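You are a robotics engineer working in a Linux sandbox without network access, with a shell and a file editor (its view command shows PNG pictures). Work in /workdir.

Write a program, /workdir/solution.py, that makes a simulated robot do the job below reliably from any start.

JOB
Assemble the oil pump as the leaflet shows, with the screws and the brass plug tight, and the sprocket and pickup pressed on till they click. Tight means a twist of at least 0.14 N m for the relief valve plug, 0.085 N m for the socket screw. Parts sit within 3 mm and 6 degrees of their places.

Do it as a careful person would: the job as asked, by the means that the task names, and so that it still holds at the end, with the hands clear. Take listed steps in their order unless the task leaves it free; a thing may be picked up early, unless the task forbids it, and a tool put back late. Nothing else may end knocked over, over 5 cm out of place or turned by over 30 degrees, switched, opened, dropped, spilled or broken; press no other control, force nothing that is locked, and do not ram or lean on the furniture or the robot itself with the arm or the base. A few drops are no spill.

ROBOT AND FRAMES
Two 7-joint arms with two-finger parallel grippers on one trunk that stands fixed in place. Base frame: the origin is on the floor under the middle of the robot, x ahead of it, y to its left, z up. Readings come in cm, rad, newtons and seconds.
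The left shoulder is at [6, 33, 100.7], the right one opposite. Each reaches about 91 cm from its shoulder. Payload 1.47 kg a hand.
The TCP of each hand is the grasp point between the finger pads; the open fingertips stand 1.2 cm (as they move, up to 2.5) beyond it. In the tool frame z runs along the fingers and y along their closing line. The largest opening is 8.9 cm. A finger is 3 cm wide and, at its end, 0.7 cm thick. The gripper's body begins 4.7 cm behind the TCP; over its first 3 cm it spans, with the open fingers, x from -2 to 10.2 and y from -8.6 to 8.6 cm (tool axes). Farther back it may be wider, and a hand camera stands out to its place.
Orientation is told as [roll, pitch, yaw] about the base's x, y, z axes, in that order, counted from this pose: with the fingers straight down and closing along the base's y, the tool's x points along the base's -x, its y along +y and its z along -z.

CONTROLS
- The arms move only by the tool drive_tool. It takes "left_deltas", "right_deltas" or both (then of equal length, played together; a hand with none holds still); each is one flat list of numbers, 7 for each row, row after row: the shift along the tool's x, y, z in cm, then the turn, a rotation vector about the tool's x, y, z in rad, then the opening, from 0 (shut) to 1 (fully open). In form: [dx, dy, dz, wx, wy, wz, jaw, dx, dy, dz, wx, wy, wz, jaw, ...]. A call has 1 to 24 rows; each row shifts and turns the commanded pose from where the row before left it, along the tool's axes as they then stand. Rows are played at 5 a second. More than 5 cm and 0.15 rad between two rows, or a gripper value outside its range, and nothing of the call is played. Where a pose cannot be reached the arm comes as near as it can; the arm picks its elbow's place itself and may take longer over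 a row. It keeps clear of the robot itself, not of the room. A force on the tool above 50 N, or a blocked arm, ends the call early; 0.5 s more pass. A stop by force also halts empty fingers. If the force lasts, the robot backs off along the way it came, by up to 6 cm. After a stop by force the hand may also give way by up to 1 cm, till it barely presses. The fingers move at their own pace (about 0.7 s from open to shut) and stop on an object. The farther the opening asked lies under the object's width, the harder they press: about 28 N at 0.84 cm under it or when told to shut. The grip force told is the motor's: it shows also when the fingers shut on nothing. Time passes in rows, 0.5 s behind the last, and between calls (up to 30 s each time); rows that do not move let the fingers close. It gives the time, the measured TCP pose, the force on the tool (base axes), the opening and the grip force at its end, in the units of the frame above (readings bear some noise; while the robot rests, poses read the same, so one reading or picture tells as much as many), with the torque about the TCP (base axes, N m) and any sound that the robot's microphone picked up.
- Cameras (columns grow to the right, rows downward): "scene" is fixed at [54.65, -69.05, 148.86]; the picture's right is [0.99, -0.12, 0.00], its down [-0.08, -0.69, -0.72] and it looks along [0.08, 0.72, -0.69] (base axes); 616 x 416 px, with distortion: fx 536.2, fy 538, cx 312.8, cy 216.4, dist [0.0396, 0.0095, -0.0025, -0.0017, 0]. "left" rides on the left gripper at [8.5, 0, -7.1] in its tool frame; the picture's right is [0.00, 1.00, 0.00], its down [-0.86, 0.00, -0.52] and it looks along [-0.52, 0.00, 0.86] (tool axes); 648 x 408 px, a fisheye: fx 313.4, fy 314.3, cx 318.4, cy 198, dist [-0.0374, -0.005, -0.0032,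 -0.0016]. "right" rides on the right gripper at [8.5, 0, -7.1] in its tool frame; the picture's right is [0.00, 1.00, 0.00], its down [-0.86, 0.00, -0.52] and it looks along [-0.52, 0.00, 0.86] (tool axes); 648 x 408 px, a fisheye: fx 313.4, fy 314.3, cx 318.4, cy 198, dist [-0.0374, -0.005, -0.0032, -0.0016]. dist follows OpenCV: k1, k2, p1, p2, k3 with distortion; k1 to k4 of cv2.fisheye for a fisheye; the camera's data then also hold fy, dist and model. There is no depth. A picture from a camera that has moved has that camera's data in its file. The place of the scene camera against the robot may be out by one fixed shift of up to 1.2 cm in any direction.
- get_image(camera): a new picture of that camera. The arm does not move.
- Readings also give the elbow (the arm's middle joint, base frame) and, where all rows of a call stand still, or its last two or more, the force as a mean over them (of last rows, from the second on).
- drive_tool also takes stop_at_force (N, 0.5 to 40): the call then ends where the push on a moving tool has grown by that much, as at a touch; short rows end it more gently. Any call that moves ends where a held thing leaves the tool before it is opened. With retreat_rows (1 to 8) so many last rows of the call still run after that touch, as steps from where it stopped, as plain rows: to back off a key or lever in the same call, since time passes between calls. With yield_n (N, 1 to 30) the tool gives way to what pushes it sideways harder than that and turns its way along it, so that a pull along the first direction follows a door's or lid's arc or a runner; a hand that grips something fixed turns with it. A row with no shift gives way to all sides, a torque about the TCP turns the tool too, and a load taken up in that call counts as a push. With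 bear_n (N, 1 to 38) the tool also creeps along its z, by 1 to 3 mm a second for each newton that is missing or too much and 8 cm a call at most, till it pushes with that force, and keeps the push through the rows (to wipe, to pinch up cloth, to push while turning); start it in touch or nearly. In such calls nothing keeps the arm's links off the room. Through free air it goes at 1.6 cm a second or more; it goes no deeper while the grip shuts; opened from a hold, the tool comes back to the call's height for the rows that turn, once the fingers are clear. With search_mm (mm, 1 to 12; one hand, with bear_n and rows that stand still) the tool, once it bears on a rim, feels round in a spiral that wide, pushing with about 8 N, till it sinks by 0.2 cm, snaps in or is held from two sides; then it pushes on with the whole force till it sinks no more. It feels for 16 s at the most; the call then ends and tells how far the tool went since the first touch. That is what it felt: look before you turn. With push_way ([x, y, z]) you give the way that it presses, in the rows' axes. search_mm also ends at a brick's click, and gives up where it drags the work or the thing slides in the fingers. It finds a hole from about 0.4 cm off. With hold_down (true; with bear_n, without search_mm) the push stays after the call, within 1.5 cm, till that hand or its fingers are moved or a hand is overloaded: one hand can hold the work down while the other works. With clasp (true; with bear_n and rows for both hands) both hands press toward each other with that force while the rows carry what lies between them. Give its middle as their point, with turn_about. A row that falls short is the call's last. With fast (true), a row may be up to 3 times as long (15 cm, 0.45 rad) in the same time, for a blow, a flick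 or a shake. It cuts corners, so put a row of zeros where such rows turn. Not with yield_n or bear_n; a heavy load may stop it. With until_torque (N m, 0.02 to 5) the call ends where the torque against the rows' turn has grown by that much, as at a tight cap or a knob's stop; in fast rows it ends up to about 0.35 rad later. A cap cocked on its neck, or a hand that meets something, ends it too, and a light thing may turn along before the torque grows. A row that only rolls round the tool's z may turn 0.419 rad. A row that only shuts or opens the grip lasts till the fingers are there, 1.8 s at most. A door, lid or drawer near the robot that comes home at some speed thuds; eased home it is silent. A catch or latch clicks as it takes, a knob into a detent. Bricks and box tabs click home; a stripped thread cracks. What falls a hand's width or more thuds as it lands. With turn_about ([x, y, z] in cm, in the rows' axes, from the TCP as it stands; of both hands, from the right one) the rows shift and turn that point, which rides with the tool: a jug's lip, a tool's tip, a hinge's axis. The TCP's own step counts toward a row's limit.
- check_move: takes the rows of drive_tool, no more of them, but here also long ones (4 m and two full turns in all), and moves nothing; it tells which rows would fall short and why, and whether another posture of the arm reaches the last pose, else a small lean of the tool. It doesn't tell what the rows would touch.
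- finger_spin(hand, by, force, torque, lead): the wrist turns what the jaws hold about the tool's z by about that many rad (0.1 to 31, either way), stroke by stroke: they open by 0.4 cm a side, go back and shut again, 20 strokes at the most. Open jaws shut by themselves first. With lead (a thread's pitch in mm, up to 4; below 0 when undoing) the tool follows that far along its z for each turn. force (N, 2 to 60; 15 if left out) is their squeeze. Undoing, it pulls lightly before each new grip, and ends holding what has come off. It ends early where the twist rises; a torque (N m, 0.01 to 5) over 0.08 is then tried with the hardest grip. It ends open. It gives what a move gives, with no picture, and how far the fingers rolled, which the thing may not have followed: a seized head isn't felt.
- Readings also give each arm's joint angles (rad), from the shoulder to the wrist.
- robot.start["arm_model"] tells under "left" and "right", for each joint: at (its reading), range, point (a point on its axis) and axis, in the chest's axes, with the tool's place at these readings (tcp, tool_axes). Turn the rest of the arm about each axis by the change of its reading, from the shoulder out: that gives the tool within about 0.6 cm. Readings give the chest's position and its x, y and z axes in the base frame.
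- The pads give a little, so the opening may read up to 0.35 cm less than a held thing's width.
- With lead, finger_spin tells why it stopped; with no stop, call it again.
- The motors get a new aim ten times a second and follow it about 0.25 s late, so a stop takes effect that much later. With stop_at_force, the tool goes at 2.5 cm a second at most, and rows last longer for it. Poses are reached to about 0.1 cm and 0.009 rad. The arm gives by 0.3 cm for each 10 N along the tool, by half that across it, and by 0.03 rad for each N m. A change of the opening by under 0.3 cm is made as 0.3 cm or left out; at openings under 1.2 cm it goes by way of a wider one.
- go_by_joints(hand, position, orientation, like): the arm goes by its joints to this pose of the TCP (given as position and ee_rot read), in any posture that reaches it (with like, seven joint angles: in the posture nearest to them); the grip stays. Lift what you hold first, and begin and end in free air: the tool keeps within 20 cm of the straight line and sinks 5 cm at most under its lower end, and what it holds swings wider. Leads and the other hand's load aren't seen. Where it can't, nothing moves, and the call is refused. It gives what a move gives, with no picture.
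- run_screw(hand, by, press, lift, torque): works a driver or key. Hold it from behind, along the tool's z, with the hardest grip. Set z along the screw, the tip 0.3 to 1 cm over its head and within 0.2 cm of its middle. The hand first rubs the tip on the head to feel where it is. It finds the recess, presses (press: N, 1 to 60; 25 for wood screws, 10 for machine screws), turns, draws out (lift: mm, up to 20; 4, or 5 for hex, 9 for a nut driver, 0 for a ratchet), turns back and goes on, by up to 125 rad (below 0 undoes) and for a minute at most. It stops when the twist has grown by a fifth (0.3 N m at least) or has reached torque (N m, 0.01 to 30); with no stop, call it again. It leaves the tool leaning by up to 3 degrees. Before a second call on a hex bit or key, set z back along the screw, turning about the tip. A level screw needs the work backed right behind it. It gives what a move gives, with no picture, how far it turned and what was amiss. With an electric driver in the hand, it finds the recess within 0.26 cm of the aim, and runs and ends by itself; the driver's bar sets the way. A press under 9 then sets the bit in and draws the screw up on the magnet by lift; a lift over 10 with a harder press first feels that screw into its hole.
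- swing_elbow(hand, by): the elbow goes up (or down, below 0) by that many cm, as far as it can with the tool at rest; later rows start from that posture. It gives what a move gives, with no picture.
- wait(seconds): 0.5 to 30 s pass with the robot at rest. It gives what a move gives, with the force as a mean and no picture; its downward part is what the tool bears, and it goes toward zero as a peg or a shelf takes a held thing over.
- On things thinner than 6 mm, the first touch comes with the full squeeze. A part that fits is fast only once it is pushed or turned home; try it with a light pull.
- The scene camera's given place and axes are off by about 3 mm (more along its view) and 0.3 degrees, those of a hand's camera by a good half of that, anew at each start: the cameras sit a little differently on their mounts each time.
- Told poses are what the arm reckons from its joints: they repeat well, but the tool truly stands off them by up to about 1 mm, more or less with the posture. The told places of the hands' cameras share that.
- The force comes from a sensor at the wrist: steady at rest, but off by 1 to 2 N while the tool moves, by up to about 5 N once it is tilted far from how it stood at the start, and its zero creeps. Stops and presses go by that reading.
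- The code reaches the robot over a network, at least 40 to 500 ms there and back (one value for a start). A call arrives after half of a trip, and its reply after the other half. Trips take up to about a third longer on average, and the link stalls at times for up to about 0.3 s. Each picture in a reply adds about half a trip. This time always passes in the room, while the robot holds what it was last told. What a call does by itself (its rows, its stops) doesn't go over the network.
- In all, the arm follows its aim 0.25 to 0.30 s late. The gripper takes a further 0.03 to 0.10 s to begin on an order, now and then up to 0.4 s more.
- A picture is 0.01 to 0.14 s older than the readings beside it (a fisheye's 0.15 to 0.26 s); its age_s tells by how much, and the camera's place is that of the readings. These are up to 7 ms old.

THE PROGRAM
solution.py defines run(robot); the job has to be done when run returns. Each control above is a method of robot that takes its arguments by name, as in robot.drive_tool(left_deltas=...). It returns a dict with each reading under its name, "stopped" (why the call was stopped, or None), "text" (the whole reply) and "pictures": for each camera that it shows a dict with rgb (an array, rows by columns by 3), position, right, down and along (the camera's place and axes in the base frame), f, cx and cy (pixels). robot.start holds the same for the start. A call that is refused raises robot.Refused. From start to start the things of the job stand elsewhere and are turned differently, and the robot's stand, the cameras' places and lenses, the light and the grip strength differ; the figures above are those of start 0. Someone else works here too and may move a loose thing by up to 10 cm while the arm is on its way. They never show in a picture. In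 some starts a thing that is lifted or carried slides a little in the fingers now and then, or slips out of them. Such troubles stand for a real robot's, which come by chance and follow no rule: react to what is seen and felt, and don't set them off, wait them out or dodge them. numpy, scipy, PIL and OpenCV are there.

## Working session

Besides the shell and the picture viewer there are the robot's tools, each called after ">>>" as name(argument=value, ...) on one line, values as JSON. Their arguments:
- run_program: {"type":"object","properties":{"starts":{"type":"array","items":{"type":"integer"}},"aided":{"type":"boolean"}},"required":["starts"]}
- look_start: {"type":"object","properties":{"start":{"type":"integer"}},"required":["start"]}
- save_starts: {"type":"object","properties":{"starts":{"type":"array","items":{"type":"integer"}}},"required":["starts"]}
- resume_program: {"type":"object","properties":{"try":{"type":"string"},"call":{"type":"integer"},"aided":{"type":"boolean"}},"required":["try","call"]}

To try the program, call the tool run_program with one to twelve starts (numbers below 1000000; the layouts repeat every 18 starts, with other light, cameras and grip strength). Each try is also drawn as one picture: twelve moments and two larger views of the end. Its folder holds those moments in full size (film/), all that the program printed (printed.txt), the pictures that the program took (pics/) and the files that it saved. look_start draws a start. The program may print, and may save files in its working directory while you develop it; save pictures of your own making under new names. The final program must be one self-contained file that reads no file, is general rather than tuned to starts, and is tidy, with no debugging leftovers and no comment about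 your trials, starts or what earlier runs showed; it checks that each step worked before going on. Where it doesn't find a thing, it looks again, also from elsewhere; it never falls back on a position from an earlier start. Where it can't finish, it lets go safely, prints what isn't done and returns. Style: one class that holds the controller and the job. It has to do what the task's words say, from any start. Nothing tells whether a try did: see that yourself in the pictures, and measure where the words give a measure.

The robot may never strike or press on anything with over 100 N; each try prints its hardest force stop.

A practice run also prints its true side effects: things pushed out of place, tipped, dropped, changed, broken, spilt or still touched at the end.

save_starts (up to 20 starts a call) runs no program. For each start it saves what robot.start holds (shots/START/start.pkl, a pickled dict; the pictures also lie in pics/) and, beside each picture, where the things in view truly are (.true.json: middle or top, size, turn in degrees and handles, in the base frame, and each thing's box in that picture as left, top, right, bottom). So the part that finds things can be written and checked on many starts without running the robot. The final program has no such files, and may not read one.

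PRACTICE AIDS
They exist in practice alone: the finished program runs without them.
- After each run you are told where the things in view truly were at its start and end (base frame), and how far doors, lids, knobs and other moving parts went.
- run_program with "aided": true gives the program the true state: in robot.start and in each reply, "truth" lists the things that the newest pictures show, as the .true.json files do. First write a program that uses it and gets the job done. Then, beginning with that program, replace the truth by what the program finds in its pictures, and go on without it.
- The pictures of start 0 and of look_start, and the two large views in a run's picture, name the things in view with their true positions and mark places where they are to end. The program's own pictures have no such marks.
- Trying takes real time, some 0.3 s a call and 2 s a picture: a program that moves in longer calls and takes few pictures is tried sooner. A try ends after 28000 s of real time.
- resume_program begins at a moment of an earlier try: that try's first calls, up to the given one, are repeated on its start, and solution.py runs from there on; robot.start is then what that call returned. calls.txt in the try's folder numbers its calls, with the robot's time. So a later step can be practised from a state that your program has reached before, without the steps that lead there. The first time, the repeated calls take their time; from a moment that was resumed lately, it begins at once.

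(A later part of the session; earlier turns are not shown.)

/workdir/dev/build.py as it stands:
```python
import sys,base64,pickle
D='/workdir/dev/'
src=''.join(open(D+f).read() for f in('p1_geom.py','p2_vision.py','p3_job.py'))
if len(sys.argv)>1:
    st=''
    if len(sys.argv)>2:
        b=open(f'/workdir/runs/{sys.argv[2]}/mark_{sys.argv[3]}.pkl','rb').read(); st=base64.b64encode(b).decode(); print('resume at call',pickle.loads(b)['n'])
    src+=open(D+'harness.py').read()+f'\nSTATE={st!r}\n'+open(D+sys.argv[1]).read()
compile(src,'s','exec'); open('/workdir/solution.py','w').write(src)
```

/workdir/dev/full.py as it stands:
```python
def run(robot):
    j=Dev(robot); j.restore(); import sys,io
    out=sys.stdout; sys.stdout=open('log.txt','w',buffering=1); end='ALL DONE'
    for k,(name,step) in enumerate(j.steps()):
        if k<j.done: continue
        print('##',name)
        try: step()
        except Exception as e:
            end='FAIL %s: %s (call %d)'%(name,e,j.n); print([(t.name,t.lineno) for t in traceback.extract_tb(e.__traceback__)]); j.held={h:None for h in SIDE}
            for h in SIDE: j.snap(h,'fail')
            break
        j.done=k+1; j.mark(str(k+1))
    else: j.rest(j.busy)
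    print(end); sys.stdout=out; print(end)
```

>>> run_program(starts=[100,101,102,103])

```text
start 100: the program ran to its end; ended at 453 s after 252 calls; force stops 0; side effects: none; picture: runs/024_start100/film.png
truly, at the start (base frame, cm): pump housing middle [64.6, -1.1, 76.7], turned -81.0 degrees; dowel pin middle [59.0, 23.0, 75.9], turned -90.0 degrees; dowel pin middle [59.0, 19.0, 75.9], turned -90.0 degrees; idler spindle middle [59.0, 14.5, 76.2], turned -90.0 degrees; idler gear middle [78.1, 12.8, 75.1], turned -76.0 degrees; drive gear middle [64.0, 14.5, 78.2], turned -90.0 degrees; relief plunger middle [64.0, 23.0, 75.6], turned -90.0 degrees; relief spring middle [64.0, 19.0, 75.8], turned -90.0 degrees; pump cover middle [71.5, 22.1, 75.3], turned -90.0 degrees; socket screw middle [58.9, -18.1, 75.8], turned -90.0 degrees; socket screw middle [58.9, -21.7, 75.8], turned -90.0 degrees; socket screw middle [58.9, -25.3, 75.8], turned -90.0 degrees; socket screw middle [58.9, -28.9, 75.8], turned -90.0 degrees; relief valve plug middle [63.9, -18.7, 75.8], turned -90.0 degrees; drive sprocket middle [77.0, -9.8, 74.8], turned -72.0 degrees; oil pickup middle [63.9, -23.9, 77.9], turned -90.0 degrees
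truly, at the end (base frame, cm): pump housing middle [60.0, -1.9, 76.7], turned -90.0 degrees; dowel pin middle [60.0, 3.8, 77.8], turned -84.0 degrees; dowel pin middle [60.1, -4.9, 78.1], turned -84.0 degrees; idler spindle middle [60.0, -2.2, 75.8], turned -91.0 degrees; idler gear middle [60.1, -2.2, 76.3], turned 120.0 degrees; drive gear middle [60.0, 1.1, 77.9], turned -63.0 degrees; relief plunger middle [64.0, 23.0, 75.6], turned -90.0 degrees; relief spring middle [64.0, 19.0, 75.8], turned -90.0 degrees; pump cover middle [71.5, 22.1, 75.3], turned -90.0 degrees; socket screw middle [58.9, -18.1, 75.8], turned -90.0 degrees; socket screw middle [58.9, -21.7, 75.8], turned -90.0 degrees; socket screw middle [58.9, -25.3, 75.8], turned -90.0 degrees; socket screw middle [58.9, -28.9, 75.8], turned -90.0 degrees; relief valve plug middle [63.9, -18.7, 75.8], turned -90.0 degrees; drive sprocket middle [77.0, -9.8, 74.8], turned -72.0 degrees; oil pickup middle [63.9, -23.9, 77.9], turned -90.0 degrees
FAIL fit the second dowel: the dowel stands +2.3 cm off its seat (call 248)

start 101: the program ran to its end; ended at 399 s after 248 calls; force stops 0; side effects: none; picture: runs/024_start101/film.png
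truly, at the start (base frame, cm): pump housing middle [75.1, -3.3, 76.7], turned -89.0 degrees; dowel pin middle [59.0, 23.0, 75.9], turned -90.0 degrees; dowel pin middle [59.0, 19.0, 75.9], turned -90.0 degrees; idler spindle middle [59.0, 14.5, 76.2], turned -90.0 degrees; idler gear middle [60.6, 5.8, 75.1], turned -99.0 degrees; drive gear middle [64.0, 14.5, 78.2], turned -90.0 degrees; relief plunger middle [64.0, 23.0, 75.6], turned -90.0 degrees; relief spring middle [64.0, 19.0, 75.8], turned -90.0 degrees; pump cover middle [79.9, 24.9, 75.3], turned -90.0 degrees; socket screw middle [58.9, -18.1, 75.8], turned -90.0 degrees; socket screw middle [58.9, -21.7, 75.8], turned -90.0 degrees; socket screw middle [58.9, -25.3, 75.8], turned -90.0 degrees; socket screw middle [58.9, -28.9, 75.8], turned -90.0 degrees; relief valve plug middle [63.9, -18.7, 75.8], turned -90.0 degrees; drive sprocket middle [67.6, -10.3, 74.8], turned -106.0 degrees; oil pickup middle [63.9, -23.9, 77.9], turned -90.0 degrees
truly, at the end (base frame, cm): pump housing middle [59.9, -1.9, 76.7], turned -90.0 degrees; dowel pin middle [59.9, -4.8, 78.1], turned -84.0 degrees; idler spindle middle [59.9, -2.1, 75.8], turned -89.0 degrees; idler gear middle [59.8, -2.1, 76.3], turned -90.0 degrees; drive gear middle [59.9, 1.1, 77.9], turned -72.0 degrees; pump cover middle [79.9, 24.9, 75.3], turned -90.0 degrees; socket screw middle [58.9, -18.1, 75.8], turned -90.0 degrees; socket screw middle [58.9, -21.7, 75.8], turned -90.0 degrees; socket screw middle [58.9, -25.3, 75.8], turned -90.0 degrees; socket screw middle [58.9, -28.9, 75.8], turned -90.0 degrees; relief valve plug middle [63.9, -18.7, 75.8], turned -90.0 degrees; drive sprocket middle [68.2, -13.0, 74.8], turned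 -106.0 degrees; oil pickup middle [63.9, -23.9, 77.9], turned -90.0 degrees; t-handle hex key middle [75.6, -26.4, 79.7], turned -90.0 degrees; pump leaflet middle [93.1, -5.9, 87.3], turned -89.0 degrees
FAIL fit the first dowel: the dowel stands +0.3 cm off its seat (call 244)

start 102: the program ran to its end; ended at 91 s after 42 calls; force stops 0; side effects: none; picture: runs/024_start102/film.png
truly, at the start (base frame, cm): pump housing middle [74.4, -3.2, 76.7], turned -102.0 degrees; dowel pin middle [59.0, 23.0, 75.9], turned -90.0 degrees; dowel pin middle [59.0, 19.0, 75.9], turned -90.0 degrees; idler spindle middle [59.0, 14.5, 76.2], turned -90.0 degrees; idler gear middle [59.6, -3.0, 75.1], turned -117.0 degrees; drive gear middle [64.0, 14.5, 78.2], turned -90.0 degrees; relief plunger middle [64.0, 23.0, 75.6], turned -90.0 degrees; relief spring middle [64.0, 19.0, 75.8], turned -90.0 degrees; pump cover middle [74.5, 20.9, 75.3], turned -80.0 degrees; socket screw middle [58.9, -18.1, 75.8], turned -90.0 degrees; socket screw middle [58.9, -21.7, 75.8], turned -90.0 degrees; socket screw middle [58.9, -25.3, 75.8], turned -90.0 degrees; socket screw middle [58.9, -28.9, 75.8], turned -90.0 degrees; relief valve plug middle [63.9, -18.7, 75.8], turned -90.0 degrees; drive sprocket middle [73.6, -16.1, 74.8], turned -90.0 degrees; oil pickup middle [63.9, -23.9, 77.9], turned -90.0 degrees
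truly, at the end (base frame, cm): pump housing middle [74.4, -3.2, 76.7], turned -102.0 degrees; dowel pin middle [59.0, 23.0, 75.9], turned -90.0 degrees; dowel pin middle [59.0, 19.0, 75.9], turned -90.0 degrees; idler spindle middle [59.0, 14.5, 76.2], turned -90.0 degrees; idler gear middle [59.6, -3.0, 75.1], turned -117.0 degrees; drive gear middle [64.0, 14.5, 78.2], turned -90.0 degrees; relief plunger middle [64.0, 23.0, 75.6], turned -90.0 degrees; relief spring middle [64.0, 19.0, 75.8], turned -90.0 degrees; pump cover middle [74.5, 20.9, 75.3], turned -80.0 degrees; socket screw middle [58.9, -18.1, 75.8], turned -90.0 degrees; socket screw middle [58.9, -21.7, 75.8], turned -90.0 degrees; socket screw middle [58.9, -25.3, 75.8], turned -90.0 degrees; socket screw middle [58.9, -28.9, 75.8], turned -90.0 degrees; relief valve plug middle [63.9, -18.7, 75.8], turned -90.0 degrees; drive sprocket middle [73.6, -16.1, 74.8], turned -90.0 degrees; oil pickup middle [63.9, -23.9, 77.9], turned -90.0 degrees
FAIL find the parts: not to be seen: key block (call 38)

start 103: the program ran to its end; ended at 1522 s after 841 calls; force stops 0; side effects: none; picture: runs/024_start103/film.png
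truly, at the start (base frame, cm): pump housing middle [69.7, -4.3, 76.7], turned -114.0 degrees; dowel pin middle [59.0, 23.0, 75.9], turned -90.0 degrees; dowel pin middle [59.0, 19.0, 75.9], turned -90.0 degrees; idler spindle middle [59.0, 14.5, 76.2], turned -90.0 degrees; idler gear middle [71.7, 9.1, 75.1], turned -63.0 degrees; drive gear middle [64.0, 14.5, 78.2], turned -90.0 degrees; relief plunger middle [64.0, 23.0, 75.6], turned -90.0 degrees; relief spring middle [64.0, 19.0, 75.8], turned -90.0 degrees; pump cover middle [72.2, 22.5, 75.3], turned -76.0 degrees; socket screw middle [58.9, -18.1, 75.8], turned -90.0 degrees; socket screw middle [58.9, -21.7, 75.8], turned -90.0 degrees; socket screw middle [58.9, -25.3, 75.8], turned -90.0 degrees; socket screw middle [58.9, -28.9, 75.8], turned -90.0 degrees; relief valve plug middle [63.9, -18.7, 75.8], turned -90.0 degrees; drive sprocket middle [73.8, -16.7, 74.8], turned -117.0 degrees; oil pickup middle [63.9, -23.9, 77.9], turned -90.0 degrees
truly, at the end (base frame, cm): pump housing middle [59.6, -2.7, 76.7], turned -96.0 degrees; dowel pin middle [60.3, 3.1, 77.6], turned -87.0 degrees; dowel pin middle [59.3, -5.7, 77.9], turned -89.0 degrees; idler spindle middle [59.6, -2.9, 75.8], turned -102.0 degrees; idler gear middle [59.6, -3.0, 76.3], turned -57.0 degrees; drive gear middle [60.0, 0.3, 77.9], turned -79.0 degrees; pump cover middle [59.8, -1.3, 78.7], turned -96.0 degrees; socket screw middle [61.8, -5.9, 77.7], turned -115.0 degrees; socket screw middle [62.7, 2.7, 77.7], turned -120.0 degrees; socket screw middle [56.8, -5.3, 77.7], turned -119.0 degrees; relief valve plug middle [59.1, -7.9, 79.7], turned -155.0 degrees; drive sprocket middle [60.0, 0.3, 81.0], turned 123.0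 degrees; oil pickup middle [57.6, -2.5, 80.8], turned -96.0 degrees; t-handle hex key middle [75.6, -26.4, 79.7], turned -91.0 degrees; yellow scrap tray middle [72.5, 45.5, 75.5], turned -90.0 degrees; pad pin middle [59.0, 60.7, 75.9], turned 0.0 degrees
ALL DONE
```

```bash
cd /workdir/runs; grep -v "plan \|== mark" 024_start103/log.txt | sed 's/^ *//; s/drive_tool stopped in row//; s/ (left hand)//; s/ (right hand)//' | awk '/set up the housing/{p=1} p' | grep -v "^stroke" | cut -c1-130 | head -170
```

```text
## set up the housing
match[17] housing 1.0 [70.44 -2.82 74.23  4.29] 0.89 1.34
match[30] housing 1.0 [62.92 -1.67 74.17  4.24] 0.84 1.27
match[43] housing 1.0 [60.05 -1.04 74.19 -1.58] 0.89 1.30
match[46] housing 1.0 [60.02 -1.14 74.18 -1.58] 0.86 1.31
match[49] housing 1.0 [60.17 -0.96 74.23 -1.58] 0.92 1.35
match[52] housing 1.0 [60.57 -1.1  74.16 -1.58] 0.84 1.29
cal [60.3  -1.16 73.94 -1.58] [ 0.26 -0.1   0.29] [-0.53 -0.08  0.38]
match[56] housing 1.0 [60.06 -1.13 73.91 -1.57] 0.94 1.39
match[59] housing 1.0 [60.2  -1.26 73.96 -1.57] 0.93 1.40
match[62] housing 1.0 [60.29 -1.15 73.92 -1.57] 0.95 1.42
cal [60.17 -1.12 74.   -1.57] [-0.1   0.02 -0.03] [-0.42  0.   -0.06]
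## fit the spindle
match[66] pin rack 1.0 [61.45 18.48 74.05  0.  ] 1.00 1.33
grip left spindle 1.2 [-0.32  0.06  0.47] [-1.04  0.    4.74]
match[79] housing 1.0 [60.18 -1.12 74.03 -1.57] 0.95 1.24
[81 153s]  7: touch 
press 9 1.08 -> 0.47 [ 0.2 -0.4 -0.2]
leave spindle [-0.09  0.04  0.47] 1.2
[91 168s]  15: touch 
excess -0.02
## fit the idler gear
match[96] idler gear 1.0 [71.61  9.19 74.    0.15] 0.99 1.39
grip left idler gear 3.69 [-0.6   0.07  0.27] [0.04 0.01 3.66]
inspect True [-0.03 -0.03  0.  ] [ 0. -0. -0.]
match[112] housing 1.0 [60.14 -1.11 74.03 -1.57] 0.91 1.23
leave idler gear [0.03 0.03 2.31] 3.69
[121 209s]  15: touch 
press 6 3.31 -> 3.31 [ 0.2 -0.3  0.7]
excess -0.09
## fit the drive gear
match[129] pin rack 1.0 [61.44 18.49 74.04  0.  ] 1.00 1.35
grip left drive gear 1.2 [ 0.62 -0.03  0.52] [-0.09 -0.02  7.44]
inspect True [ 0.05 -0.    0.19] [-0. -0.  0.]
match[145] housing 1.0 [60.13 -1.1  74.   -1.57] 1.00 1.26
leave drive gear [-0.01  0.02  0.57] 1.2
[153 253s]  15: touch 
press 6 7.37 -> 7.38 [ 0.1 -0.3  0.5]
excess -0.02
## fit the first dowel
match[162] pin rack 1.0 [61.45 18.51 74.04  0.  ] 1.00 1.40
grip left dowel 0.8 [ 2.07 -0.18  0.91] [-0.89  0.    3.98]
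match[175] housing 1.0 [60.14 -1.1  74.   -1.57] 0.96 1.32
[177 284s]  7: touch 
press 9 3.34 -> 3.10 [ 0.1 -0.1  0.5]
[185 311s] drive_tool  {'the left tool went since the first touch': [-0.06, -0.05, -0.47]}
leave dowel [-0.05 -0.11  2.62] 0.8
[191 321s]  14: touch 
press 20 5.12 -> 5.07 [-0.4 -0.3  1.1]
excess 0.07
## fit the second dowel
match[204] pin rack 1.0 [61.45 18.51 74.07  0.  ] 1.00 1.36
grip left dowel 0.8 [ 2.31 -0.31  0.86] [0.58 0.   3.88]
match[217] housing 1.0 [60.16 -1.17 74.03 -1.59] 0.86 1.06
[220 358s]  7: touch 
press 9 3.21 -> 3.10 [ 1.1 -0.2 -1.5]
[228 385s] drive_tool  {'the left tool went since the first touch': [0.06, 0.0, -0.45]}
leave dowel [0.12 0.02 2.63] 0.8
[234 395s]  14: touch 
press 20 5.04 -> 4.76 [-1.6  0.4  3. ]
excess -0.24
## fit the plunger
match[251] pin rack 1.0 [61.47 18.51 74.05  0.  ] 0.98 1.33
grip left plunger 1.23 [ 1.67 -0.28  0.41] [0.05 0.   3.57]
match[264] housing 1.0 [60.17 -1.16 73.98 -1.6 ] 0.99 1.27
[266 438s]  7: touch 
press 9 5.20 -> 4.33 [-0.5 -0.2 -0.2]
leave plunger [-0.17  0.1   4.33] 1.2
[277 454s]  15: touch 
excess 0.10
## fit the spring
match[282] pin rack 1.0 [61.48 18.47 74.02  0.  ] 0.99 1.40
grip left spring 1.16 [ 2.35 -0.01  0.42] [-0.02 -0.    3.83]
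match[295] housing 1.0 [60.11 -1.14 73.97 -1.61] 0.94 1.22
leave spring [ 0.02 -0.04  4.2 ] 1.16
[303 491s]  15: touch 
excess 0.13
## screw in the plug
match[309] housing 1.0 [60.13 -1.15 74.04 -1.61] 0.94 1.36
match[315] screw rack 1.0 [ 61.54 -23.53  73.96  -0.01] 0.74 0.93
grip right plug 2.39 [-0.1   0.07  0.21] [0.05 0.   3.45]
match[328] housing 1.0 [60.29 -1.16 73.88 -1.61] 0.82 1.10
[331 610s] finger_spin the twist at the wrist rose to the torque asked for {'fingers rolled': 17.907}
-0.08 0.06 0.09 0.12 0.11 0.19 0.22 0.16 0.24 0.24 0.60    twist True 12 z 8.32
[355 652s]  13: touch 
excess 0.08
## fit the cover
match[360] cover 1.0 [72.13 22.47 73.98  4.97] 0.95 1.41
grip left cover 2.39 [-0.36 -0.19  0.28] [1.65 0.01 3.61]
inspect True [ 0.01  0.03 -0.01] [-0.01  0.   -0.01]
match[376] housing 1.0 [60.15 -1.15 74.01 -1.61] 0.90 1.04
inspect True [-0.01 -0.02 -0.01] [ 0. -0. -0.]
[382 689s]  23: touch 
press 10 4.79 -> 3.43 [ 0.1 -1.3 -1.6]
leave cover [-0.23  0.16  3.44] 2.39
[401 719s]  15: touch 
press 20 4.19 -> 4.19 [-0.2 -0.3  0.8]
excess -0.01
## set screw 1
match[415] screw rack 1.0 [ 61.53 -23.58  73.97  -0.01] 0.79 1.12
grip right screw 0.91 [-0.04  0.55  0.99] [-0.84 -0.01  4.15]
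match[428] housing 1.0 [60.06 -1.06 73.93 -1.62] 0.92 1.15
leave screw [ 0.04 -0.02  3.39] 0.84
## set screw 2
match[440] screw rack 1.0 [ 61.58 -23.63  73.95  -0.01] 0.93 1.33
grip right screw 1.01 [-0.05  0.21  0.38] [ 0.79 -0.    4.13]
match[453] housing 1.0 [60.   -1.2  73.9  -1.62] 0.86 1.24
leave screw [-0.02  0.    3.36] 1.01
## set screw 3
match[463] screw rack 1.0 [ 61.59 -23.62  73.93  -0.01] 0.95 1.30
grip right screw 1.01 [0.14 0.07 0.95] [-0.85 -0.01  4.13]
match[477] housing 1.0 [60.06 -1.15 73.94 -1.62] 0.98 1.13
leave screw [-0.01 -0.06  3.26] 1.01
## set screw 4
match[487] screw rack 1.0 [ 61.59 -23.64  73.91  -0.01] 0.94 1.35
grip right screw 0.91 [0.15 1.56 1.45] [0.8  0.01 4.22]
match[500] housing 1.0 [60.08 -1.31 73.92 -1.63] 0.82 1.12
leave screw [ 0.02 -0.09  3.42] 0.84
## tighten the screws
match[514] key block 1.0 [ 75.57 -26.52  74.1   -0.01] 0.96 1.28
grip right key 1.6 [-0.01  0.38  1.3 ] [ 0.   -0.02 10.61]
match[527] housing 1.0 [60.   -1.39 73.96 -1.62] 0.87 1.09
[528 893s]  14: touch 
key [ 0.   -0.02 10.61] [-0.02 -0.   10.69]
match[535] housing 1.0 [60.07 -1.34 73.94 -1.62] 0.77 1.06
[581 1011s]  15: the torque grew by the amount asked 
-0.06 -0.01 -0.01 -0.01 0.09 0.10 0.07 0.14 0.16    twist True 10 z 4.41
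match[595] housing 1.0 [60.   -1.36 73.99 -1.62] 0.70 0.96
[641 1139s]  16: the torque grew by the amount asked 
-0.07 -0.01 -0.01 0.07 0.10 0.11 0.15 0.16    twist True 9 z 4.34
match[654] housing 1.0 [59.82 -1.33 73.97 -1.67] 0.78 1.09
[695 1262s]  16: the torque grew by the amount asked 
-0.07 -0.01 0.00 0.09 0.08 0.13 0.15 0.18    twist True 9 z 4.33
match[708] housing 1.0 [59.9  -1.35 73.98 -1.69] 0.63 0.90
[748 1385s]  16: the torque grew by the amount asked 
-0.07 -0.01 -0.01 0.04 0.10 0.13 0.13 0.16    twist True 9 z 4.33
## put the key back
match[762] key block 1.0 [ 75.62 -26.57  74.1   -0.01] 1.00 1.48
## press on the sprocket
match[773] sprocket 1.0 [ 73.92 -16.71  73.94   0.19] 0.86 1.18
grip right sprocket 2.17 [1.03 0.62 0.58] [0.03 0.   3.03]
inspect True [ 0.06  0.02 -0.05] [-0. -0. -0.]
match[787] housing 1.0 [59.88 -1.39 73.92 -1.69] 0.66 0.92
leave sprocket [-0.02  0.02  6.41] 2.17
[796 1456s]  12: touch 
[801 1462s] drive_tool  {'heard': 'snap'}
press 46 8.04 -> 7.92 [0.7 0.3 0.9]
excess 0.12
## press in the pickup
match[807] screw rack 1.0 [ 61.59 -23.59  73.95  -0.01] 0.98 1.36
grip right pickup 3.4 [0.9  0.46 0.26] [0.06 0.01 8.03]
match[820] housing 1.0 [59.89 -1.39 73.92 -1.69] 0.72 1.00
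leave pickup [ 0.02 -0.    3.78] 3.4
[829 1504s]  13: touch 
[837 1515s] drive_tool  {'heard': 'snap'}
press 46 10.27 -> 10.14 [0.6 0.1 2.6]
excess 0.14
ALL DONE
```

```bash
cd /workdir/runs; for s in 100 101; do echo "=== $s"; grep -v "plan \|== mark" 024_start$s/log.txt | sed 's/^ *//; s/drive_tool stopped in row//; s/ (left hand)//; s/ (right hand)//' | awk '/fit the spindle/{p=1} p' | cut -c1-130; done; grep "key block" 024_start102/log.txt;  grep "key block" 024_start10[013]/log.txt | head
```

```text
=== 100
## fit the spindle
match[53] pin rack 1.0 [61.44 18.54 74.11 -0.  ] 0.98 1.40
grip left spindle 1.2 [-0.27  0.16  0.2 ] [-1.03 -0.01  4.83]
match[66] housing 1.0 [60.07 -0.73 74.05 -1.58] 0.93 1.20
[68 132s]  7: touch 
press 9 1.21 -> 1.17 [-0.5  0.5  0. ]
[73 141s]  3: it sank and bears again, or is held from two sides {'the left tool went since the first touch': [-0.14, 0.11, -0.86]
leave spindle [-0.07 -0.06  0.32] 1.2
[79 152s]  15: touch 
excess -0.08
## fit the idler gear
match[84] idler gear 1.0 [78.03 12.9  74.05  0.55] 0.92 1.26
grip left idler gear 3.68 [-0.01  0.15 -0.42] [-1.11  0.    3.85]
[93 174s]  11: touch 
match[98] idler gear 1.0 [72.35 13.06 74.05  0.55] 0.92 1.23
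match[101] idler gear 1.0 [72.33 13.02 74.05  0.55] 0.99 1.41
grip left idler gear 3.68 [-0.12 -0.17  0.39] [ 0.04 -0.01  3.66]
inspect True [ 0.02  0.03 -0.01] [ 0. -0.  0.]
match[115] housing 1.0 [59.98 -0.7  74.06 -1.58] 0.86 1.15
leave idler gear [ 0.01 -0.    2.31] 3.68
[123 220s]  15: touch 
press 6 3.24 -> 3.24 [ 0.2 -0.1  1.2]
excess -0.16
## fit the drive gear
match[132] pin rack 1.0 [61.45 18.55 74.12 -0.  ] 1.00 1.35
grip left drive gear 1.2 [0.83 0.02 0.57] [-0.02  0.01  7.45]
inspect False [0. 0. 0.] [0. 0. 0.]
match[148] housing 1.0 [59.96 -0.67 74.05 -1.58] 0.98 1.23
[150 260s]  22: touch 
press 9 1.08 -> 1.08 [ 0.8 -1.  -1.1]
[155 283s] drive_tool  {'the left tool went since the first touch': [0.01, -0.03, -0.12]}
leave drive gear [ 0.15 -0.08  0.93] 1.2
[161 294s]  15: touch 
press 6 7.33 -> 7.32 [ 0.5 -0.1  0.8]
excess -0.08
## fit the first dowel
match[169] pin rack 1.0 [61.43 18.53 74.11 -0.  ] 1.00 1.39
grip left dowel 0.81 [0.41 0.01 0.83] [-0.8  -0.01  3.89]
match[182] housing 1.0 [60.07 -0.65 74.03 -1.58] 0.94 1.31
[185 326s]  6: touch 
press 9 3.40 -> 3.39 [ 0.7 -0.4  0.3]
[190 349s] drive_tool  {'the left tool went since the first touch': [0.07, 0.17, -0.53]}
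leave dowel [0.04 0.12 2.88] 0.81
[196 360s]  13: touch 
press 20 5.25 -> 5.23 [0.3 0.  1.7]
excess 0.23
## fit the second dowel
match[209] pin rack 1.0 [61.44 18.53 74.1  -0.  ] 1.00 1.38
grip left dowel 0.81 [2.08 0.03 0.84] [ 0.62 -0.    3.93]
match[222] housing 1.0 [60.   -0.6  74.05 -1.58] 0.85 1.04
[224 399s]  7: touch 
press 9 3.38 -> 2.99 [0.7 0.2 1. ]
[233 428s] drive_tool  {'the left tool went since the first touch': [-0.04, -0.01, -0.4]}
leave dowel [0.01 0.   2.59] 0.81
[239 436s]  3: touch 
press 20 7.34 -> 7.34 [ 0.8 -0.3  2.1]
excess 2.34
[('run', 1233), ('fit_dowel', 1002), ('check_seat', 968)]
FAIL fit the second dowel: the dowel stands +2.3 cm off its seat (call 248)
=== 101
## fit the spindle
match[107] pin rack 1.0 [61.52 18.41 74.15  0.  ] 0.99 1.35
grip left spindle 1.2 [0.16 0.04 0.17] [-0.96 -0.01  4.79]
match[121] housing 1.0 [60.03 -1.13 74.12 -1.58] 0.92 1.19
[123 214s]  7: touch 
press 9 1.16 -> 1.16 [-0.2 -0.1  0.4]
[129 225s]  3: it sank and bears again, or is held from two sides {'the left tool went since the first touch': [-0.41, 0.02, -0.92
leave spindle [-0.23  0.02  0.24] 1.2
[135 234s]  15: touch 
excess -0.04
## fit the idler gear
match[141] idler gear 1.0 [60.03  7.37 74.12  0.16] 1.00 1.42
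grip left idler gear 3.68 [0.21 0.49 0.43] [0.04 0.   3.66]
inspect True [ 0.09 -0.03  0.01] [0. 0. 0.]
match[155] housing 1.0 [59.75 -1.09 74.13 -1.58] 0.88 1.17
leave idler gear [-0.02  0.04  2.31] 3.68
[164 278s]  15: touch 
press 6 3.29 -> 3.29 [-0.1  0.4  1. ]
excess -0.11
## fit the drive gear
match[173] pin rack 1.0 [61.52 18.37 74.1   0.  ] 1.00 1.34
grip left drive gear 1.2 [ 1.6   0.06 -0.09] [0.07 0.02 7.47]
inspect True [ 0.08 -0.02  0.18] [-0. -0. -0.]
match[189] housing 1.0 [59.76 -1.07 74.15 -1.58] 0.98 1.23
leave drive gear [0.   0.03 0.37] 1.2
[197 322s]  15: touch 
press 6 7.32 -> 7.31 [ 0.3  0.5 -0.2]
excess -0.09
## fit the first dowel
match[206] pin rack 1.0 [61.55 18.73 74.14  0.  ] 0.84 1.21
grip left dowel 0.8 [ 0.78  0.34 -0.09] [-0.84  0.    3.95]
match[219] housing 1.0 [59.76 -1.08 74.12 -1.58] 0.97 1.36
[222 353s]  6: touch 
press 9 3.45 -> 3.42 [0.5 0.2 0.4]
[228 375s] drive_tool  {'the left tool went since the first touch': [0.25, 1.16, -0.61]}
leave dowel [0.22 1.02 2.84] 0.8
[234 384s]  12: touch 
press 20 5.35 -> 5.34 [ 0.6  0.2 -0.2]
excess 0.34
[('run', 1233), ('fit_dowel', 1002), ('check_seat', 968)]
FAIL fit the first dowel: the dowel stands +0.3 cm off its seat (call 244)
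    match[6] key block 20 [74.69  2.63 73.21  2.94] 0.46 0.69
    match[10] key block 20 [ 75.32 -26.57  73.52   0.01] 0.46 0.81
    match[13] key block 20 [73.78  0.63 74.82  1.36] 0.43 0.65
    match[24] key block 20 [ 75.22 -25.95  74.3    0.01] 0.47 0.72
    match[27] key block 20 [ 75.16 -26.42  74.87   0.01] 0.45 0.78
    match[35] key block 20 [ 75.09 -26.42  74.08   0.02] 0.50 0.74
FAIL find the parts: not to be seen: key block (call 38)
024_start100/log.txt:    match[6] key block 20 [70.99 19.94 75.82  3.14] 0.47 0.67
024_start100/log.txt:    match[10] key block 20 [ 75.43 -26.49  74.44   0.01] 0.49 0.89
024_start101/log.txt:    match[6] key block 20 [77.68 25.35 76.45  0.01] 0.51 0.76
024_start101/log.txt:    match[10] key block 20 [ 75.73 -26.56  73.2    0.  ] 0.56 0.95
024_start101/log.txt:    match[13] key block 20 [83.36 10.83 75.31  2.05] 0.45 0.63
024_start103/log.txt:    match[6] key block 20 [64.02 14.49 73.4   1.57] 0.49 0.72
024_start103/log.txt:    match[10] key block 20 [ 75.68 -26.33  73.72  -0.  ] 0.56 0.93
024_start103/log.txt:    match[514] key block 1.0 [ 75.57 -26.52  74.1   -0.01] 0.96 1.28
024_start103/log.txt:    match[762] key block 1.0 [ 75.62 -26.57  74.1   -0.01] 1.00 1.48
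```

```bash
cd /workdir/dev && wc -l p1_geom.py p2_vision.py p3_job.py harness.py full.py build.py && cat p1_geom.py
```

```text
  181 p1_geom.py
  146 p2_vision.py
  839 p3_job.py
   58 harness.py
   14 full.py
    9 build.py
 1247 total
"""Assembles the gear oil pump of the leaflet with two arms and their hand cameras.

Lengths are in cm, angles in rad, forces in N. Each thing has a frame on its vertical axis;
a pose is (x, y, z, yaw) of that frame.
"""
from types import SimpleNamespace

import cv2
import numpy as np
from scipy.optimize import least_squares
from scipy.spatial.transform import Rotation

PI = np.pi
UP = np.array([0.0, 0.0, 1.0])

# The robot.
SIDE = {"left": 1, "right": -1}
FULL_OPEN = 8.89
MAX_STRETCH = 63.3
WRIST_RANGE = 2.95
REST_JOINTS = [0.28, -0.28, -0.13, 2.23, -0.04, 1.19, 0.16]
BENCH_GUESS = 74.0

# The pump, in the housing's frame: x points at the relief valve tower, z counts from the bench.
FLOOR, DECK, TOWER_TOP, LID = 1.2, 3.4, 5.3, 0.8
SHAFT_TOP, PLUG_TOP, SPROCKET_TOP, PICKUP_TOP = 7.4, 6.75, 7.8, 10.0
IDLER_AXIS, DRIVE_AXIS, TOWER_AXIS = (1.62, 0.0), (-1.62, 0.0), (6.6, 0.0)
PICKUP_AXIS = (1.42, -2.1)
DOWEL_HOLES = [(4.4, 0.0), (-4.4, 0.0)]
SCREW_HOLES = [(4.3, 2.5), (-4.3, -2.5), (-4.3, 2.5), (4.3, -2.5)]
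TOOTH_PITCH = 2 * PI / 10
PLUG_TWIST, SCREW_TWIST = 0.28, 0.16

# The racks and the key's block, each in its own frame.
RACK_TOP, RACK_FLOOR, BLOCK_TOP, BLOCK_FLOOR = 1.5, 0.7, 4.0, 0.5
PIN_RACK = {"spindle": [(-2.6, -4.0)], "dowel": [(-2.6, 0.5), (-2.6, 4.5)], "drive gear": [(2.4, -4.0)],
            "spring": [(2.4, 0.5)], "plunger": [(2.4, 4.5)]}
SCREW_RACK = {"screw": [(-2.6, 5.4), (-2.6, 1.8), (-2.6, -1.8), (-2.6, -5.4)], "plug": [(2.4, 4.8)],
              "pickup": [(2.4, -0.4)]}
RACKS = {"pin rack": PIN_RACK, "screw rack": SCREW_RACK, "key block": {"key": [(0.0, 0.0)]}}
LOOSE, WHEELS = ("idler gear", "cover", "sprocket"), ("idler gear", "sprocket")

# The shape of each thing, as upright boxes with round corners: (middle, half sides, rounding, bottom, top).
SHAPES = {
    "housing": [((0, 0), (4.7, 2.9), 0.5, 0, DECK), (TOWER_AXIS, (0, 0), 1.3, 0, TOWER_TOP)],
    "cover": [((0, 0), (4.7, 2.9), 0.5, 0, LID), (DRIVE_AXIS, (0, 0), 1.2, 0, 2.7), (PICKUP_AXIS, (0, 0), 1.0, 0, 1.6)],
    "pin rack": [((0, 0), (4.8, 6.8), 0, 0, RACK_TOP)],
    "screw rack": [((0, 0), (4.8, 7.3), 0, 0, RACK_TOP)],
    "key block": [((0, 0), (2.5, 2.5), 0, 0, BLOCK_TOP)],
    "key": [((0, 0), (0, 0), 0.23, 0, 8.8), ((0, 0), (0, 2.8), 0.8, 8.8, 10.4)],
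    **{name: [((0, 0), (0, 0), *step) for step in steps] for name, steps in {
        "spindle": [(0.6, 0, 3.0)], "dowel": [(0.4, 0, 2.4)], "plunger": [(0.6, 0, 1.8)], "spring": [(0.6, 0, 2.2)],
        "idler gear": [(1.92, 0, 2.2)], "drive gear": [(1.92, 1.0, 3.2), (0.6, 0, 7.0)],
        "sprocket": [(1.85, 0, 0.4), (1.15, 0, 1.6)], "screw": [(0.25, 0, 1.7), (0.5, 1.7, 2.2)],
        "plug": [(0.6, 0, 0.7), (1.39, 0.7, 2.1)], "pickup": [(0.6, 0, 5.6), (1.7, 5.6, 6.4)]}.items()}}

# How each part is gripped: the axis in its frame, the fingertips' height there, and the width between the pads.
GRIPS = {"spindle": ((0, 0), 2.3, 1.2), "dowel": ((0, 0), 1.5, 0.8), "plunger": ((0, 0), 1.1, 1.2),
         "spring": ((0, 0), 1.3, 1.2), "drive gear": ((0, 0), 5.0, 1.2), "plug": ((0, 0), 1.0, 2.4),
         "screw": ((0, 0), 1.65, 0.95), "pickup": ((0, 0), 5.65, 3.4), "key": ((0, 0), 8.1, 1.6),
         "idler gear": ((0, 0), 1.3, 3.7), "sprocket": ((0, 0), 0.6, 2.3), "cover": (DRIVE_AXIS, 1.1, 2.4)}


def unit(v):
    return v / np.linalg.norm(v, axis=-1, keepdims=True)


def wrap(angle, period=2 * PI):
    return (angle + period / 2) % period - period / 2


def heading(angle):
    return np.stack([np.cos(angle), np.sin(angle)], -1)


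def spin(yaw):
    c, s = np.cos(yaw), np.sin(yaw)
    return np.array([[c, -s, 0], [s, c, 0], [0, 0, 1]])


def at(pose, xy, z=0.0):
    """The place of a point that is given in a thing's frame."""
    return pose[:3] + spin(pose[3]) @ np.array([xy[0], xy[1], z])


def attitude(yaw, lean=(0, 0)):
    """The axes of a tool that points down, turned by yaw and then leant towards the vector lean."""
    return Rotation.from_rotvec([lean[1], -lean[0], 0]).as_matrix() @ spin(yaw) @ np.diag([-1.0, 1.0, -1.0])


def fingertip(width):
    """How far the fingertips stand beyond the TCP at this opening."""
    return np.sqrt(5.5 ** 2 - (width / 2 - 0.9) ** 2) - 3.0


# An outline is an array of edge points. Each row holds the place, the edge's direction, its
# outward normal, and the sign of the change in brightness along that normal (0: any change).

def outline(xy, normals, z, sign):
    n = len(xy)
    normals = np.c_[normals, np.zeros(n)]
    return np.c_[xy, np.full(n, z), np.cross(UP, normals), normals, np.full(n, sign)]


def ring(centre, radius, z, count, sign=0, start=0.0, sweep=2 * PI):
    out = heading(start + (np.arange(count) + 0.5) / count * sweep)
    return outline(np.add(centre, radius * out), out, z, sign)


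def polygon(corners, z, gap, margin, sign=0, centre=(0, 0)):
    """The sides of a counterclockwise polygon without their ends."""
    sides = []
    for a, b in zip(corners, np.roll(corners, -1, 0)):
        length, way = np.linalg.norm(b - a), unit(b - a)
        steps = np.linspace(margin, length - margin, max(2, round(length / gap)))
        sides.append(outline(centre + a + steps[:, None] * way, np.tile([way[1], -way[0]], (len(steps), 1)), z, sign))
    return np.vstack(sides)


def box(half_x, half_y, z, gap=0.6, sign=0):
    return polygon(np.array([[1, 1], [-1, 1], [-1, -1], [1, -1]]) * [half_x, half_y], z, gap, 0.6, sign)


def hexagon(centre, z):
    return polygon(1.386 * heading(np.arange(6) * PI / 3), z, 0.25, 0.2, centre=centre)


def teeth(centre, z, count, flank):
    """Both flanks of each tooth; flank lists (radius, half thickness) from the root outwards."""
    flank = np.array(flank)
    middle, way = (flank[1:] + flank[:-1]) / 2, unit(flank[1:] - flank[:-1])
    edges = []
    for k in range(count):
        turn = spin(2 * PI * k / count)[:2, :2]
        for mirror in ([1, 1], [1, -1]):
            edges.append(outline(centre + middle * mirror @ turn.T, way[:, ::-1] * [-1, 1] * mirror @ turn.T, z, 0))
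    return np.vstack(edges)


def gear_teeth(centre, z):
    return teeth(centre, z, 10, [(1.3, 0.22), (1.48, 0.245), (1.66, 0.22), (1.84, 0.13)])


def holes(centres, radius, z, count):
    return np.vstack([ring(centre, radius, z, count, 1) for centre in centres])


def plate(z):
    return np.vstack([box(5.21, 3.41, z), holes(SCREW_HOLES, 0.295, z, 10), holes(DOWEL_HOLES, 0.39, z, 12)])


def cover(z):
    return np.vstack([plate(z + LID), holes([DRIVE_AXIS], 0.6, z + 2.63, 14), holes([PICKUP_AXIS], 0.6, z + 1.53, 14)])


OUTLINES = {
    "housing": np.vstack([plate(DECK), ring(IDLER_AXIS, 1.947, DECK, 12, 1, -PI / 2, PI),
                          ring(DRIVE_AXIS, 1.947, DECK, 12, 1, PI / 2, PI), holes([TOWER_AXIS], 0.62, TOWER_TOP, 14),
                          ring(TOWER_AXIS, 1.29, TOWER_TOP, 16)]),
    "cover": cover(0.0),
    "idler gear": np.vstack([gear_teeth((0, 0), 2.2), ring((0, 0), 0.6, 2.2, 24, 1)]),
    "sprocket": np.vstack([teeth((0, 0), 0.42, 14, [(1.58, 0.19), (1.78, 0.07)]), ring((0, 0), 0.61, 1.5, 20, 1),
                           ring((0, 0), 1.11, 1.53, 14)]),
    "pin rack": box(4.8, 6.8, RACK_TOP, 0.4),
    "screw rack": box(4.8, 7.3, RACK_TOP, 0.4),
    "key block": np.vstack([box(2.5, 2.5, BLOCK_TOP, 0.3), holes([(0, 0)], 0.3, BLOCK_TOP, 10)]),
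}

KEY_TIP = np.vstack([[[0, side * 0.215, z, 0, 0, 1, 0, side, 0, 0] for side in (1, -1) for z in np.linspace(0, 0.9, 7)],
                     ring((0, 0), 0.215, 0, 7, 0, PI - 0.7, 1.4)])

# What stands in the racks at the start tells them from each other and shows which way they face.
CONTENTS = {
    "pin rack": np.vstack([ring(PIN_RACK["drive gear"][0], 1.75, 3.9, 20), holes(PIN_RACK["spring"], 0.58, 2.6, 16),
                           holes(PIN_RACK["plunger"], 0.58, 2.3, 16), ring(PIN_RACK["spindle"][0], 0.58, 3.6, 10)]
                          + [ring(centre, 0.4, 3.0, 8) for centre in PIN_RACK["dowel"]]),
    "screw rack": np.vstack([holes(SCREW_RACK["screw"], 0.5, 2.8, 12), hexagon(SCREW_RACK["plug"][0], 2.8),
                             ring(SCREW_RACK["pickup"][0], 1.66, 7.05, 24)]),
    "key block": box(0.8, 3.55, 10.3, 0.3),
}
SYMMETRY = {"idler gear": TOOTH_PITCH, "sprocket": 2 * PI / 14, "key block": PI}
```

```bash
cd /workdir/dev && cat p2_vision.py
```

```text
# Seeing. A view is a fisheye picture with its camera's place and the pose of the hand that carries it.

def project(view, points):
    x, y, z = np.moveaxis((points - view.origin) @ view.axes, -1, 0)
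    r = np.hypot(x, y) + 1e-9
    t = np.arctan2(r, z)
    scale = t * np.polyval([*view.dist[::-1], 1.0], t * t) / r
    return np.stack([x * scale, y * scale], -1) * view.focal + view.centre


def remounted(view, error):
    """The view with its camera shifted and turned in its own axes."""
    return SimpleNamespace(**{**vars(view), "origin": view.origin + view.axes @ error[:3],
                              "axes": view.axes @ Rotation.from_rotvec(error[3:]).as_matrix()})


def in_sight(view, points):
    """Which points are in the picture and not behind the hand's own fingers."""
    uv = project(view, points)
    height, width = view.image.shape[:2]
    clear = ((uv > 4) & (uv < [width - 5, height - 30])).all(-1) & (np.linalg.norm(uv - view.centre, axis=-1) < 305)
    eye = (view.origin - view.tcp) @ view.tool
    rays = (points - view.origin) @ view.tool + 1e-9
    gap, tip = view.width / 2, fingertip(view.width)
    for low, high in (([-1.55, gap, tip - 4.2], [1.55, gap + 0.75, tip]),
                      ([-1.3, gap + 0.5, -4.7], [1.3, gap + 1.6, tip - 1.3]),
                      ([-1.9, gap + 0.4, -4.7], [1.9, gap + 4.2, tip - 3.6])):
        for mirror in ([1, 1, 1], [1, -1, 1]):
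            a, b = (np.multiply(low, mirror) - eye) / rays, (np.multiply(high, mirror) - eye) / rays
            enter, leave = np.minimum(a, b).max(-1), np.maximum(a, b).min(-1)
            clear &= ~((enter < leave) & (enter < 0.99))
    return clear


def sample(view, uv):
    uv = uv.astype(np.float32)
    return cv2.remap(view.image, uv[..., 0], uv[..., 1], cv2.INTER_LINEAR, borderMode=cv2.BORDER_REPLICATE)


def frame(pose, parent=(np.zeros(3), np.eye(3))):
    """The origin and axes of a pose that is given in a parent frame; a fifth and sixth number tilt it about x and y."""
    turn = spin(pose[3])
    if len(pose) > 4:
        turn = Rotation.from_rotvec([pose[4], pose[5], 0]).as_matrix() @ turn
    return parent[0] + parent[1] @ pose[:3], parent[1] @ turn


def placed(edges, pose, *parent):
    shift, turn = frame(pose, *parent)
    return np.c_[edges[:, :3] @ turn.T + shift, edges[:, 3:6] @ turn.T, edges[:, 6:9] @ turn.T, edges[:, 9]]


def trace(view, edges, reach):
    """Looks across each edge point for the real edge: its pixel, the way across, and its contrast."""
    uv = project(view, edges[:, :3])
    along = unit(project(view, edges[:, :3] + 0.01 * edges[:, 3:6]) - uv)
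    across = along[:, ::-1] * [1, -1]
    across *= np.where(((project(view, edges[:, :3] + 0.01 * edges[:, 6:9]) - uv) * across).sum(1) < 0, -1, 1)[:, None]
    steps = np.arange(-reach - 1, reach + 1.01, 0.5)
    line = uv[:, None] + steps[:, None] * across[:, None]
    colours = sum(sample(view, line + k * along[:, None]) for k in (-0.7, 0, 0.7)) / 3
    change, steps = colours[:, 2:] - colours[:, :-2], steps[1:-1]
    contrast = np.where(edges[:, 9:] == 0, np.linalg.norm(change, axis=2) / 3 ** 0.5, change.mean(2) * edges[:, 9:])
    before, here, after = contrast[:, :-2], contrast[:, 1:-1], contrast[:, 2:]
    peaks = np.where((here >= before) & (here > after), np.maximum(here, 0), 0)
    rows = np.arange(len(edges))
    best = rows, (np.sqrt(peaks) * np.exp(-0.5 * (steps[1:-1] / reach) ** 2)).argmax(1)
    bend = np.minimum(before[best] - 2 * here[best] + after[best], -1e-6)
    offset = steps[1:-1][best[1]] + np.clip(0.25 * (before[best] - after[best]) / bend, -0.25, 0.25)
    return uv + offset[:, None] * across, across, peaks[best]


def align(scenes, start, slack, reaches=(4, 2.5, 1.5)):
    """Fits numbers so that the outlines of scenes(numbers), a list of (view, outline), lie on the
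    pictures' edges. Each number stays within about its slack of start, or is fixed if that is 0.
    Gives the numbers and the share of the edge points in sight that met an edge."""
    start, slack = np.asarray(start, float), np.asarray(slack, float)
    free, steps = slack > 0, np.zeros(np.count_nonzero(slack))

    def numbers(steps):
        values = start.copy()
        values[free] += steps * slack[free]
        return values

    def misses(steps):
        return np.concatenate([((project(view, edges[keep, :3]) - uv) * across).sum(1)
                               for (view, edges), (keep, uv, across) in zip(scenes(numbers(steps)), found)]
                              + [0.3 * steps])

    for reach in reaches:
        found, expected = [], 0
        for view, edges in scenes(numbers(steps)):
            uv, across, contrast = trace(view, edges, reach)
            visible = in_sight(view, edges[:, :3])
            keep = visible & (contrast > 3.0)
            found.append((keep, uv[keep], across[keep]))
            expected += max(visible.sum(), 0.4 * len(edges))
        steps = least_squares(misses, steps, loss="cauchy", f_scale=reach / 4, xtol=1e-4, ftol=1e-4, max_nfev=25).x
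    return numbers(steps), np.count_nonzero(abs(misses(steps)[:-len(steps)]) < 0.6) / expected


def fit(view, edges, pose, slack, *parent):
    return align(lambda p: [(view, placed(edges, p, *parent))], pose, slack)


def edge_field(view, corner, cells, z, cell):
    """The picture's edges on a level plane, as complex numbers of twice their angle."""
    gx, gy = np.meshgrid(np.arange(cells[0]), np.arange(cells[1]), indexing="ij")
    points = np.stack([corner[0] + gx * cell, corner[1] + gy * cell, np.full(gx.shape, z)], -1)
    image = cv2.GaussianBlur(sample(view, project(view, points)), (0, 0), 0.6)
    dx, dy = np.gradient(image, axis=(0, 1))
    slope = dx + 1j * dy
    field = (slope ** 2).mean(2) / ((abs(slope) ** 2).mean(2) + 4.0 ** 2)
    return (field * in_sight(view, points)).astype(np.complex64)


def search(view, edges, z, centre, span, yaws, cell=0.15, count=4):
    """The best poses of an outline that stands on the height z within span of centre, with their scores."""
    pad = int(np.hypot(edges[:, 0], edges[:, 1]).max() / cell) + 2
    nx, ny = (2 * np.broadcast_to(span, 2) / cell + 1).astype(int)
    corner = np.subtract(centre[:2], span)
    fields = {h: edge_field(view, corner - pad * cell, (nx + 2 * pad, ny + 2 * pad), z + h, cell)
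              for h in set(edges[:, 2])}
    best, best_yaw = np.full((nx, ny), -1, np.float32), np.zeros((nx, ny))
    for yaw in yaws:
        turned = placed(edges, np.array([0, 0, 0, yaw]))
        total = np.zeros((nx, ny), np.complex64)
        for (i, j), h, way in zip(np.rint(turned[:, :2] / cell).astype(int) + pad, edges[:, 2],
                                  ((turned[:, 6] - 1j * turned[:, 7]) ** 2).astype(np.complex64)):
            total += fields[h][i:i + nx, j:j + ny] * way
        score = total.real / len(edges)
        best_yaw[score > best] = yaw
        best = np.maximum(best, score)
    poses, apart = [], int(1.0 / cell)
    for _ in range(count):
        i, j = np.unravel_index(best.argmax(), best.shape)
        poses.append((np.array([corner[0] + i * cell, corner[1] + j * cell, z, best_yaw[i, j]]), float(best[i, j])))
        best[max(i - apart, 0):i + apart, max(j - apart, 0):j + apart] = -1
    return poses


def all_yaws(name, edges):
    period = SYMMETRY.get(name, 2 * PI)
    return np.linspace(0, period, int(period * np.hypot(edges[:, 0], edges[:, 1]).mean() / 0.2) + 2, endpoint=False)
```

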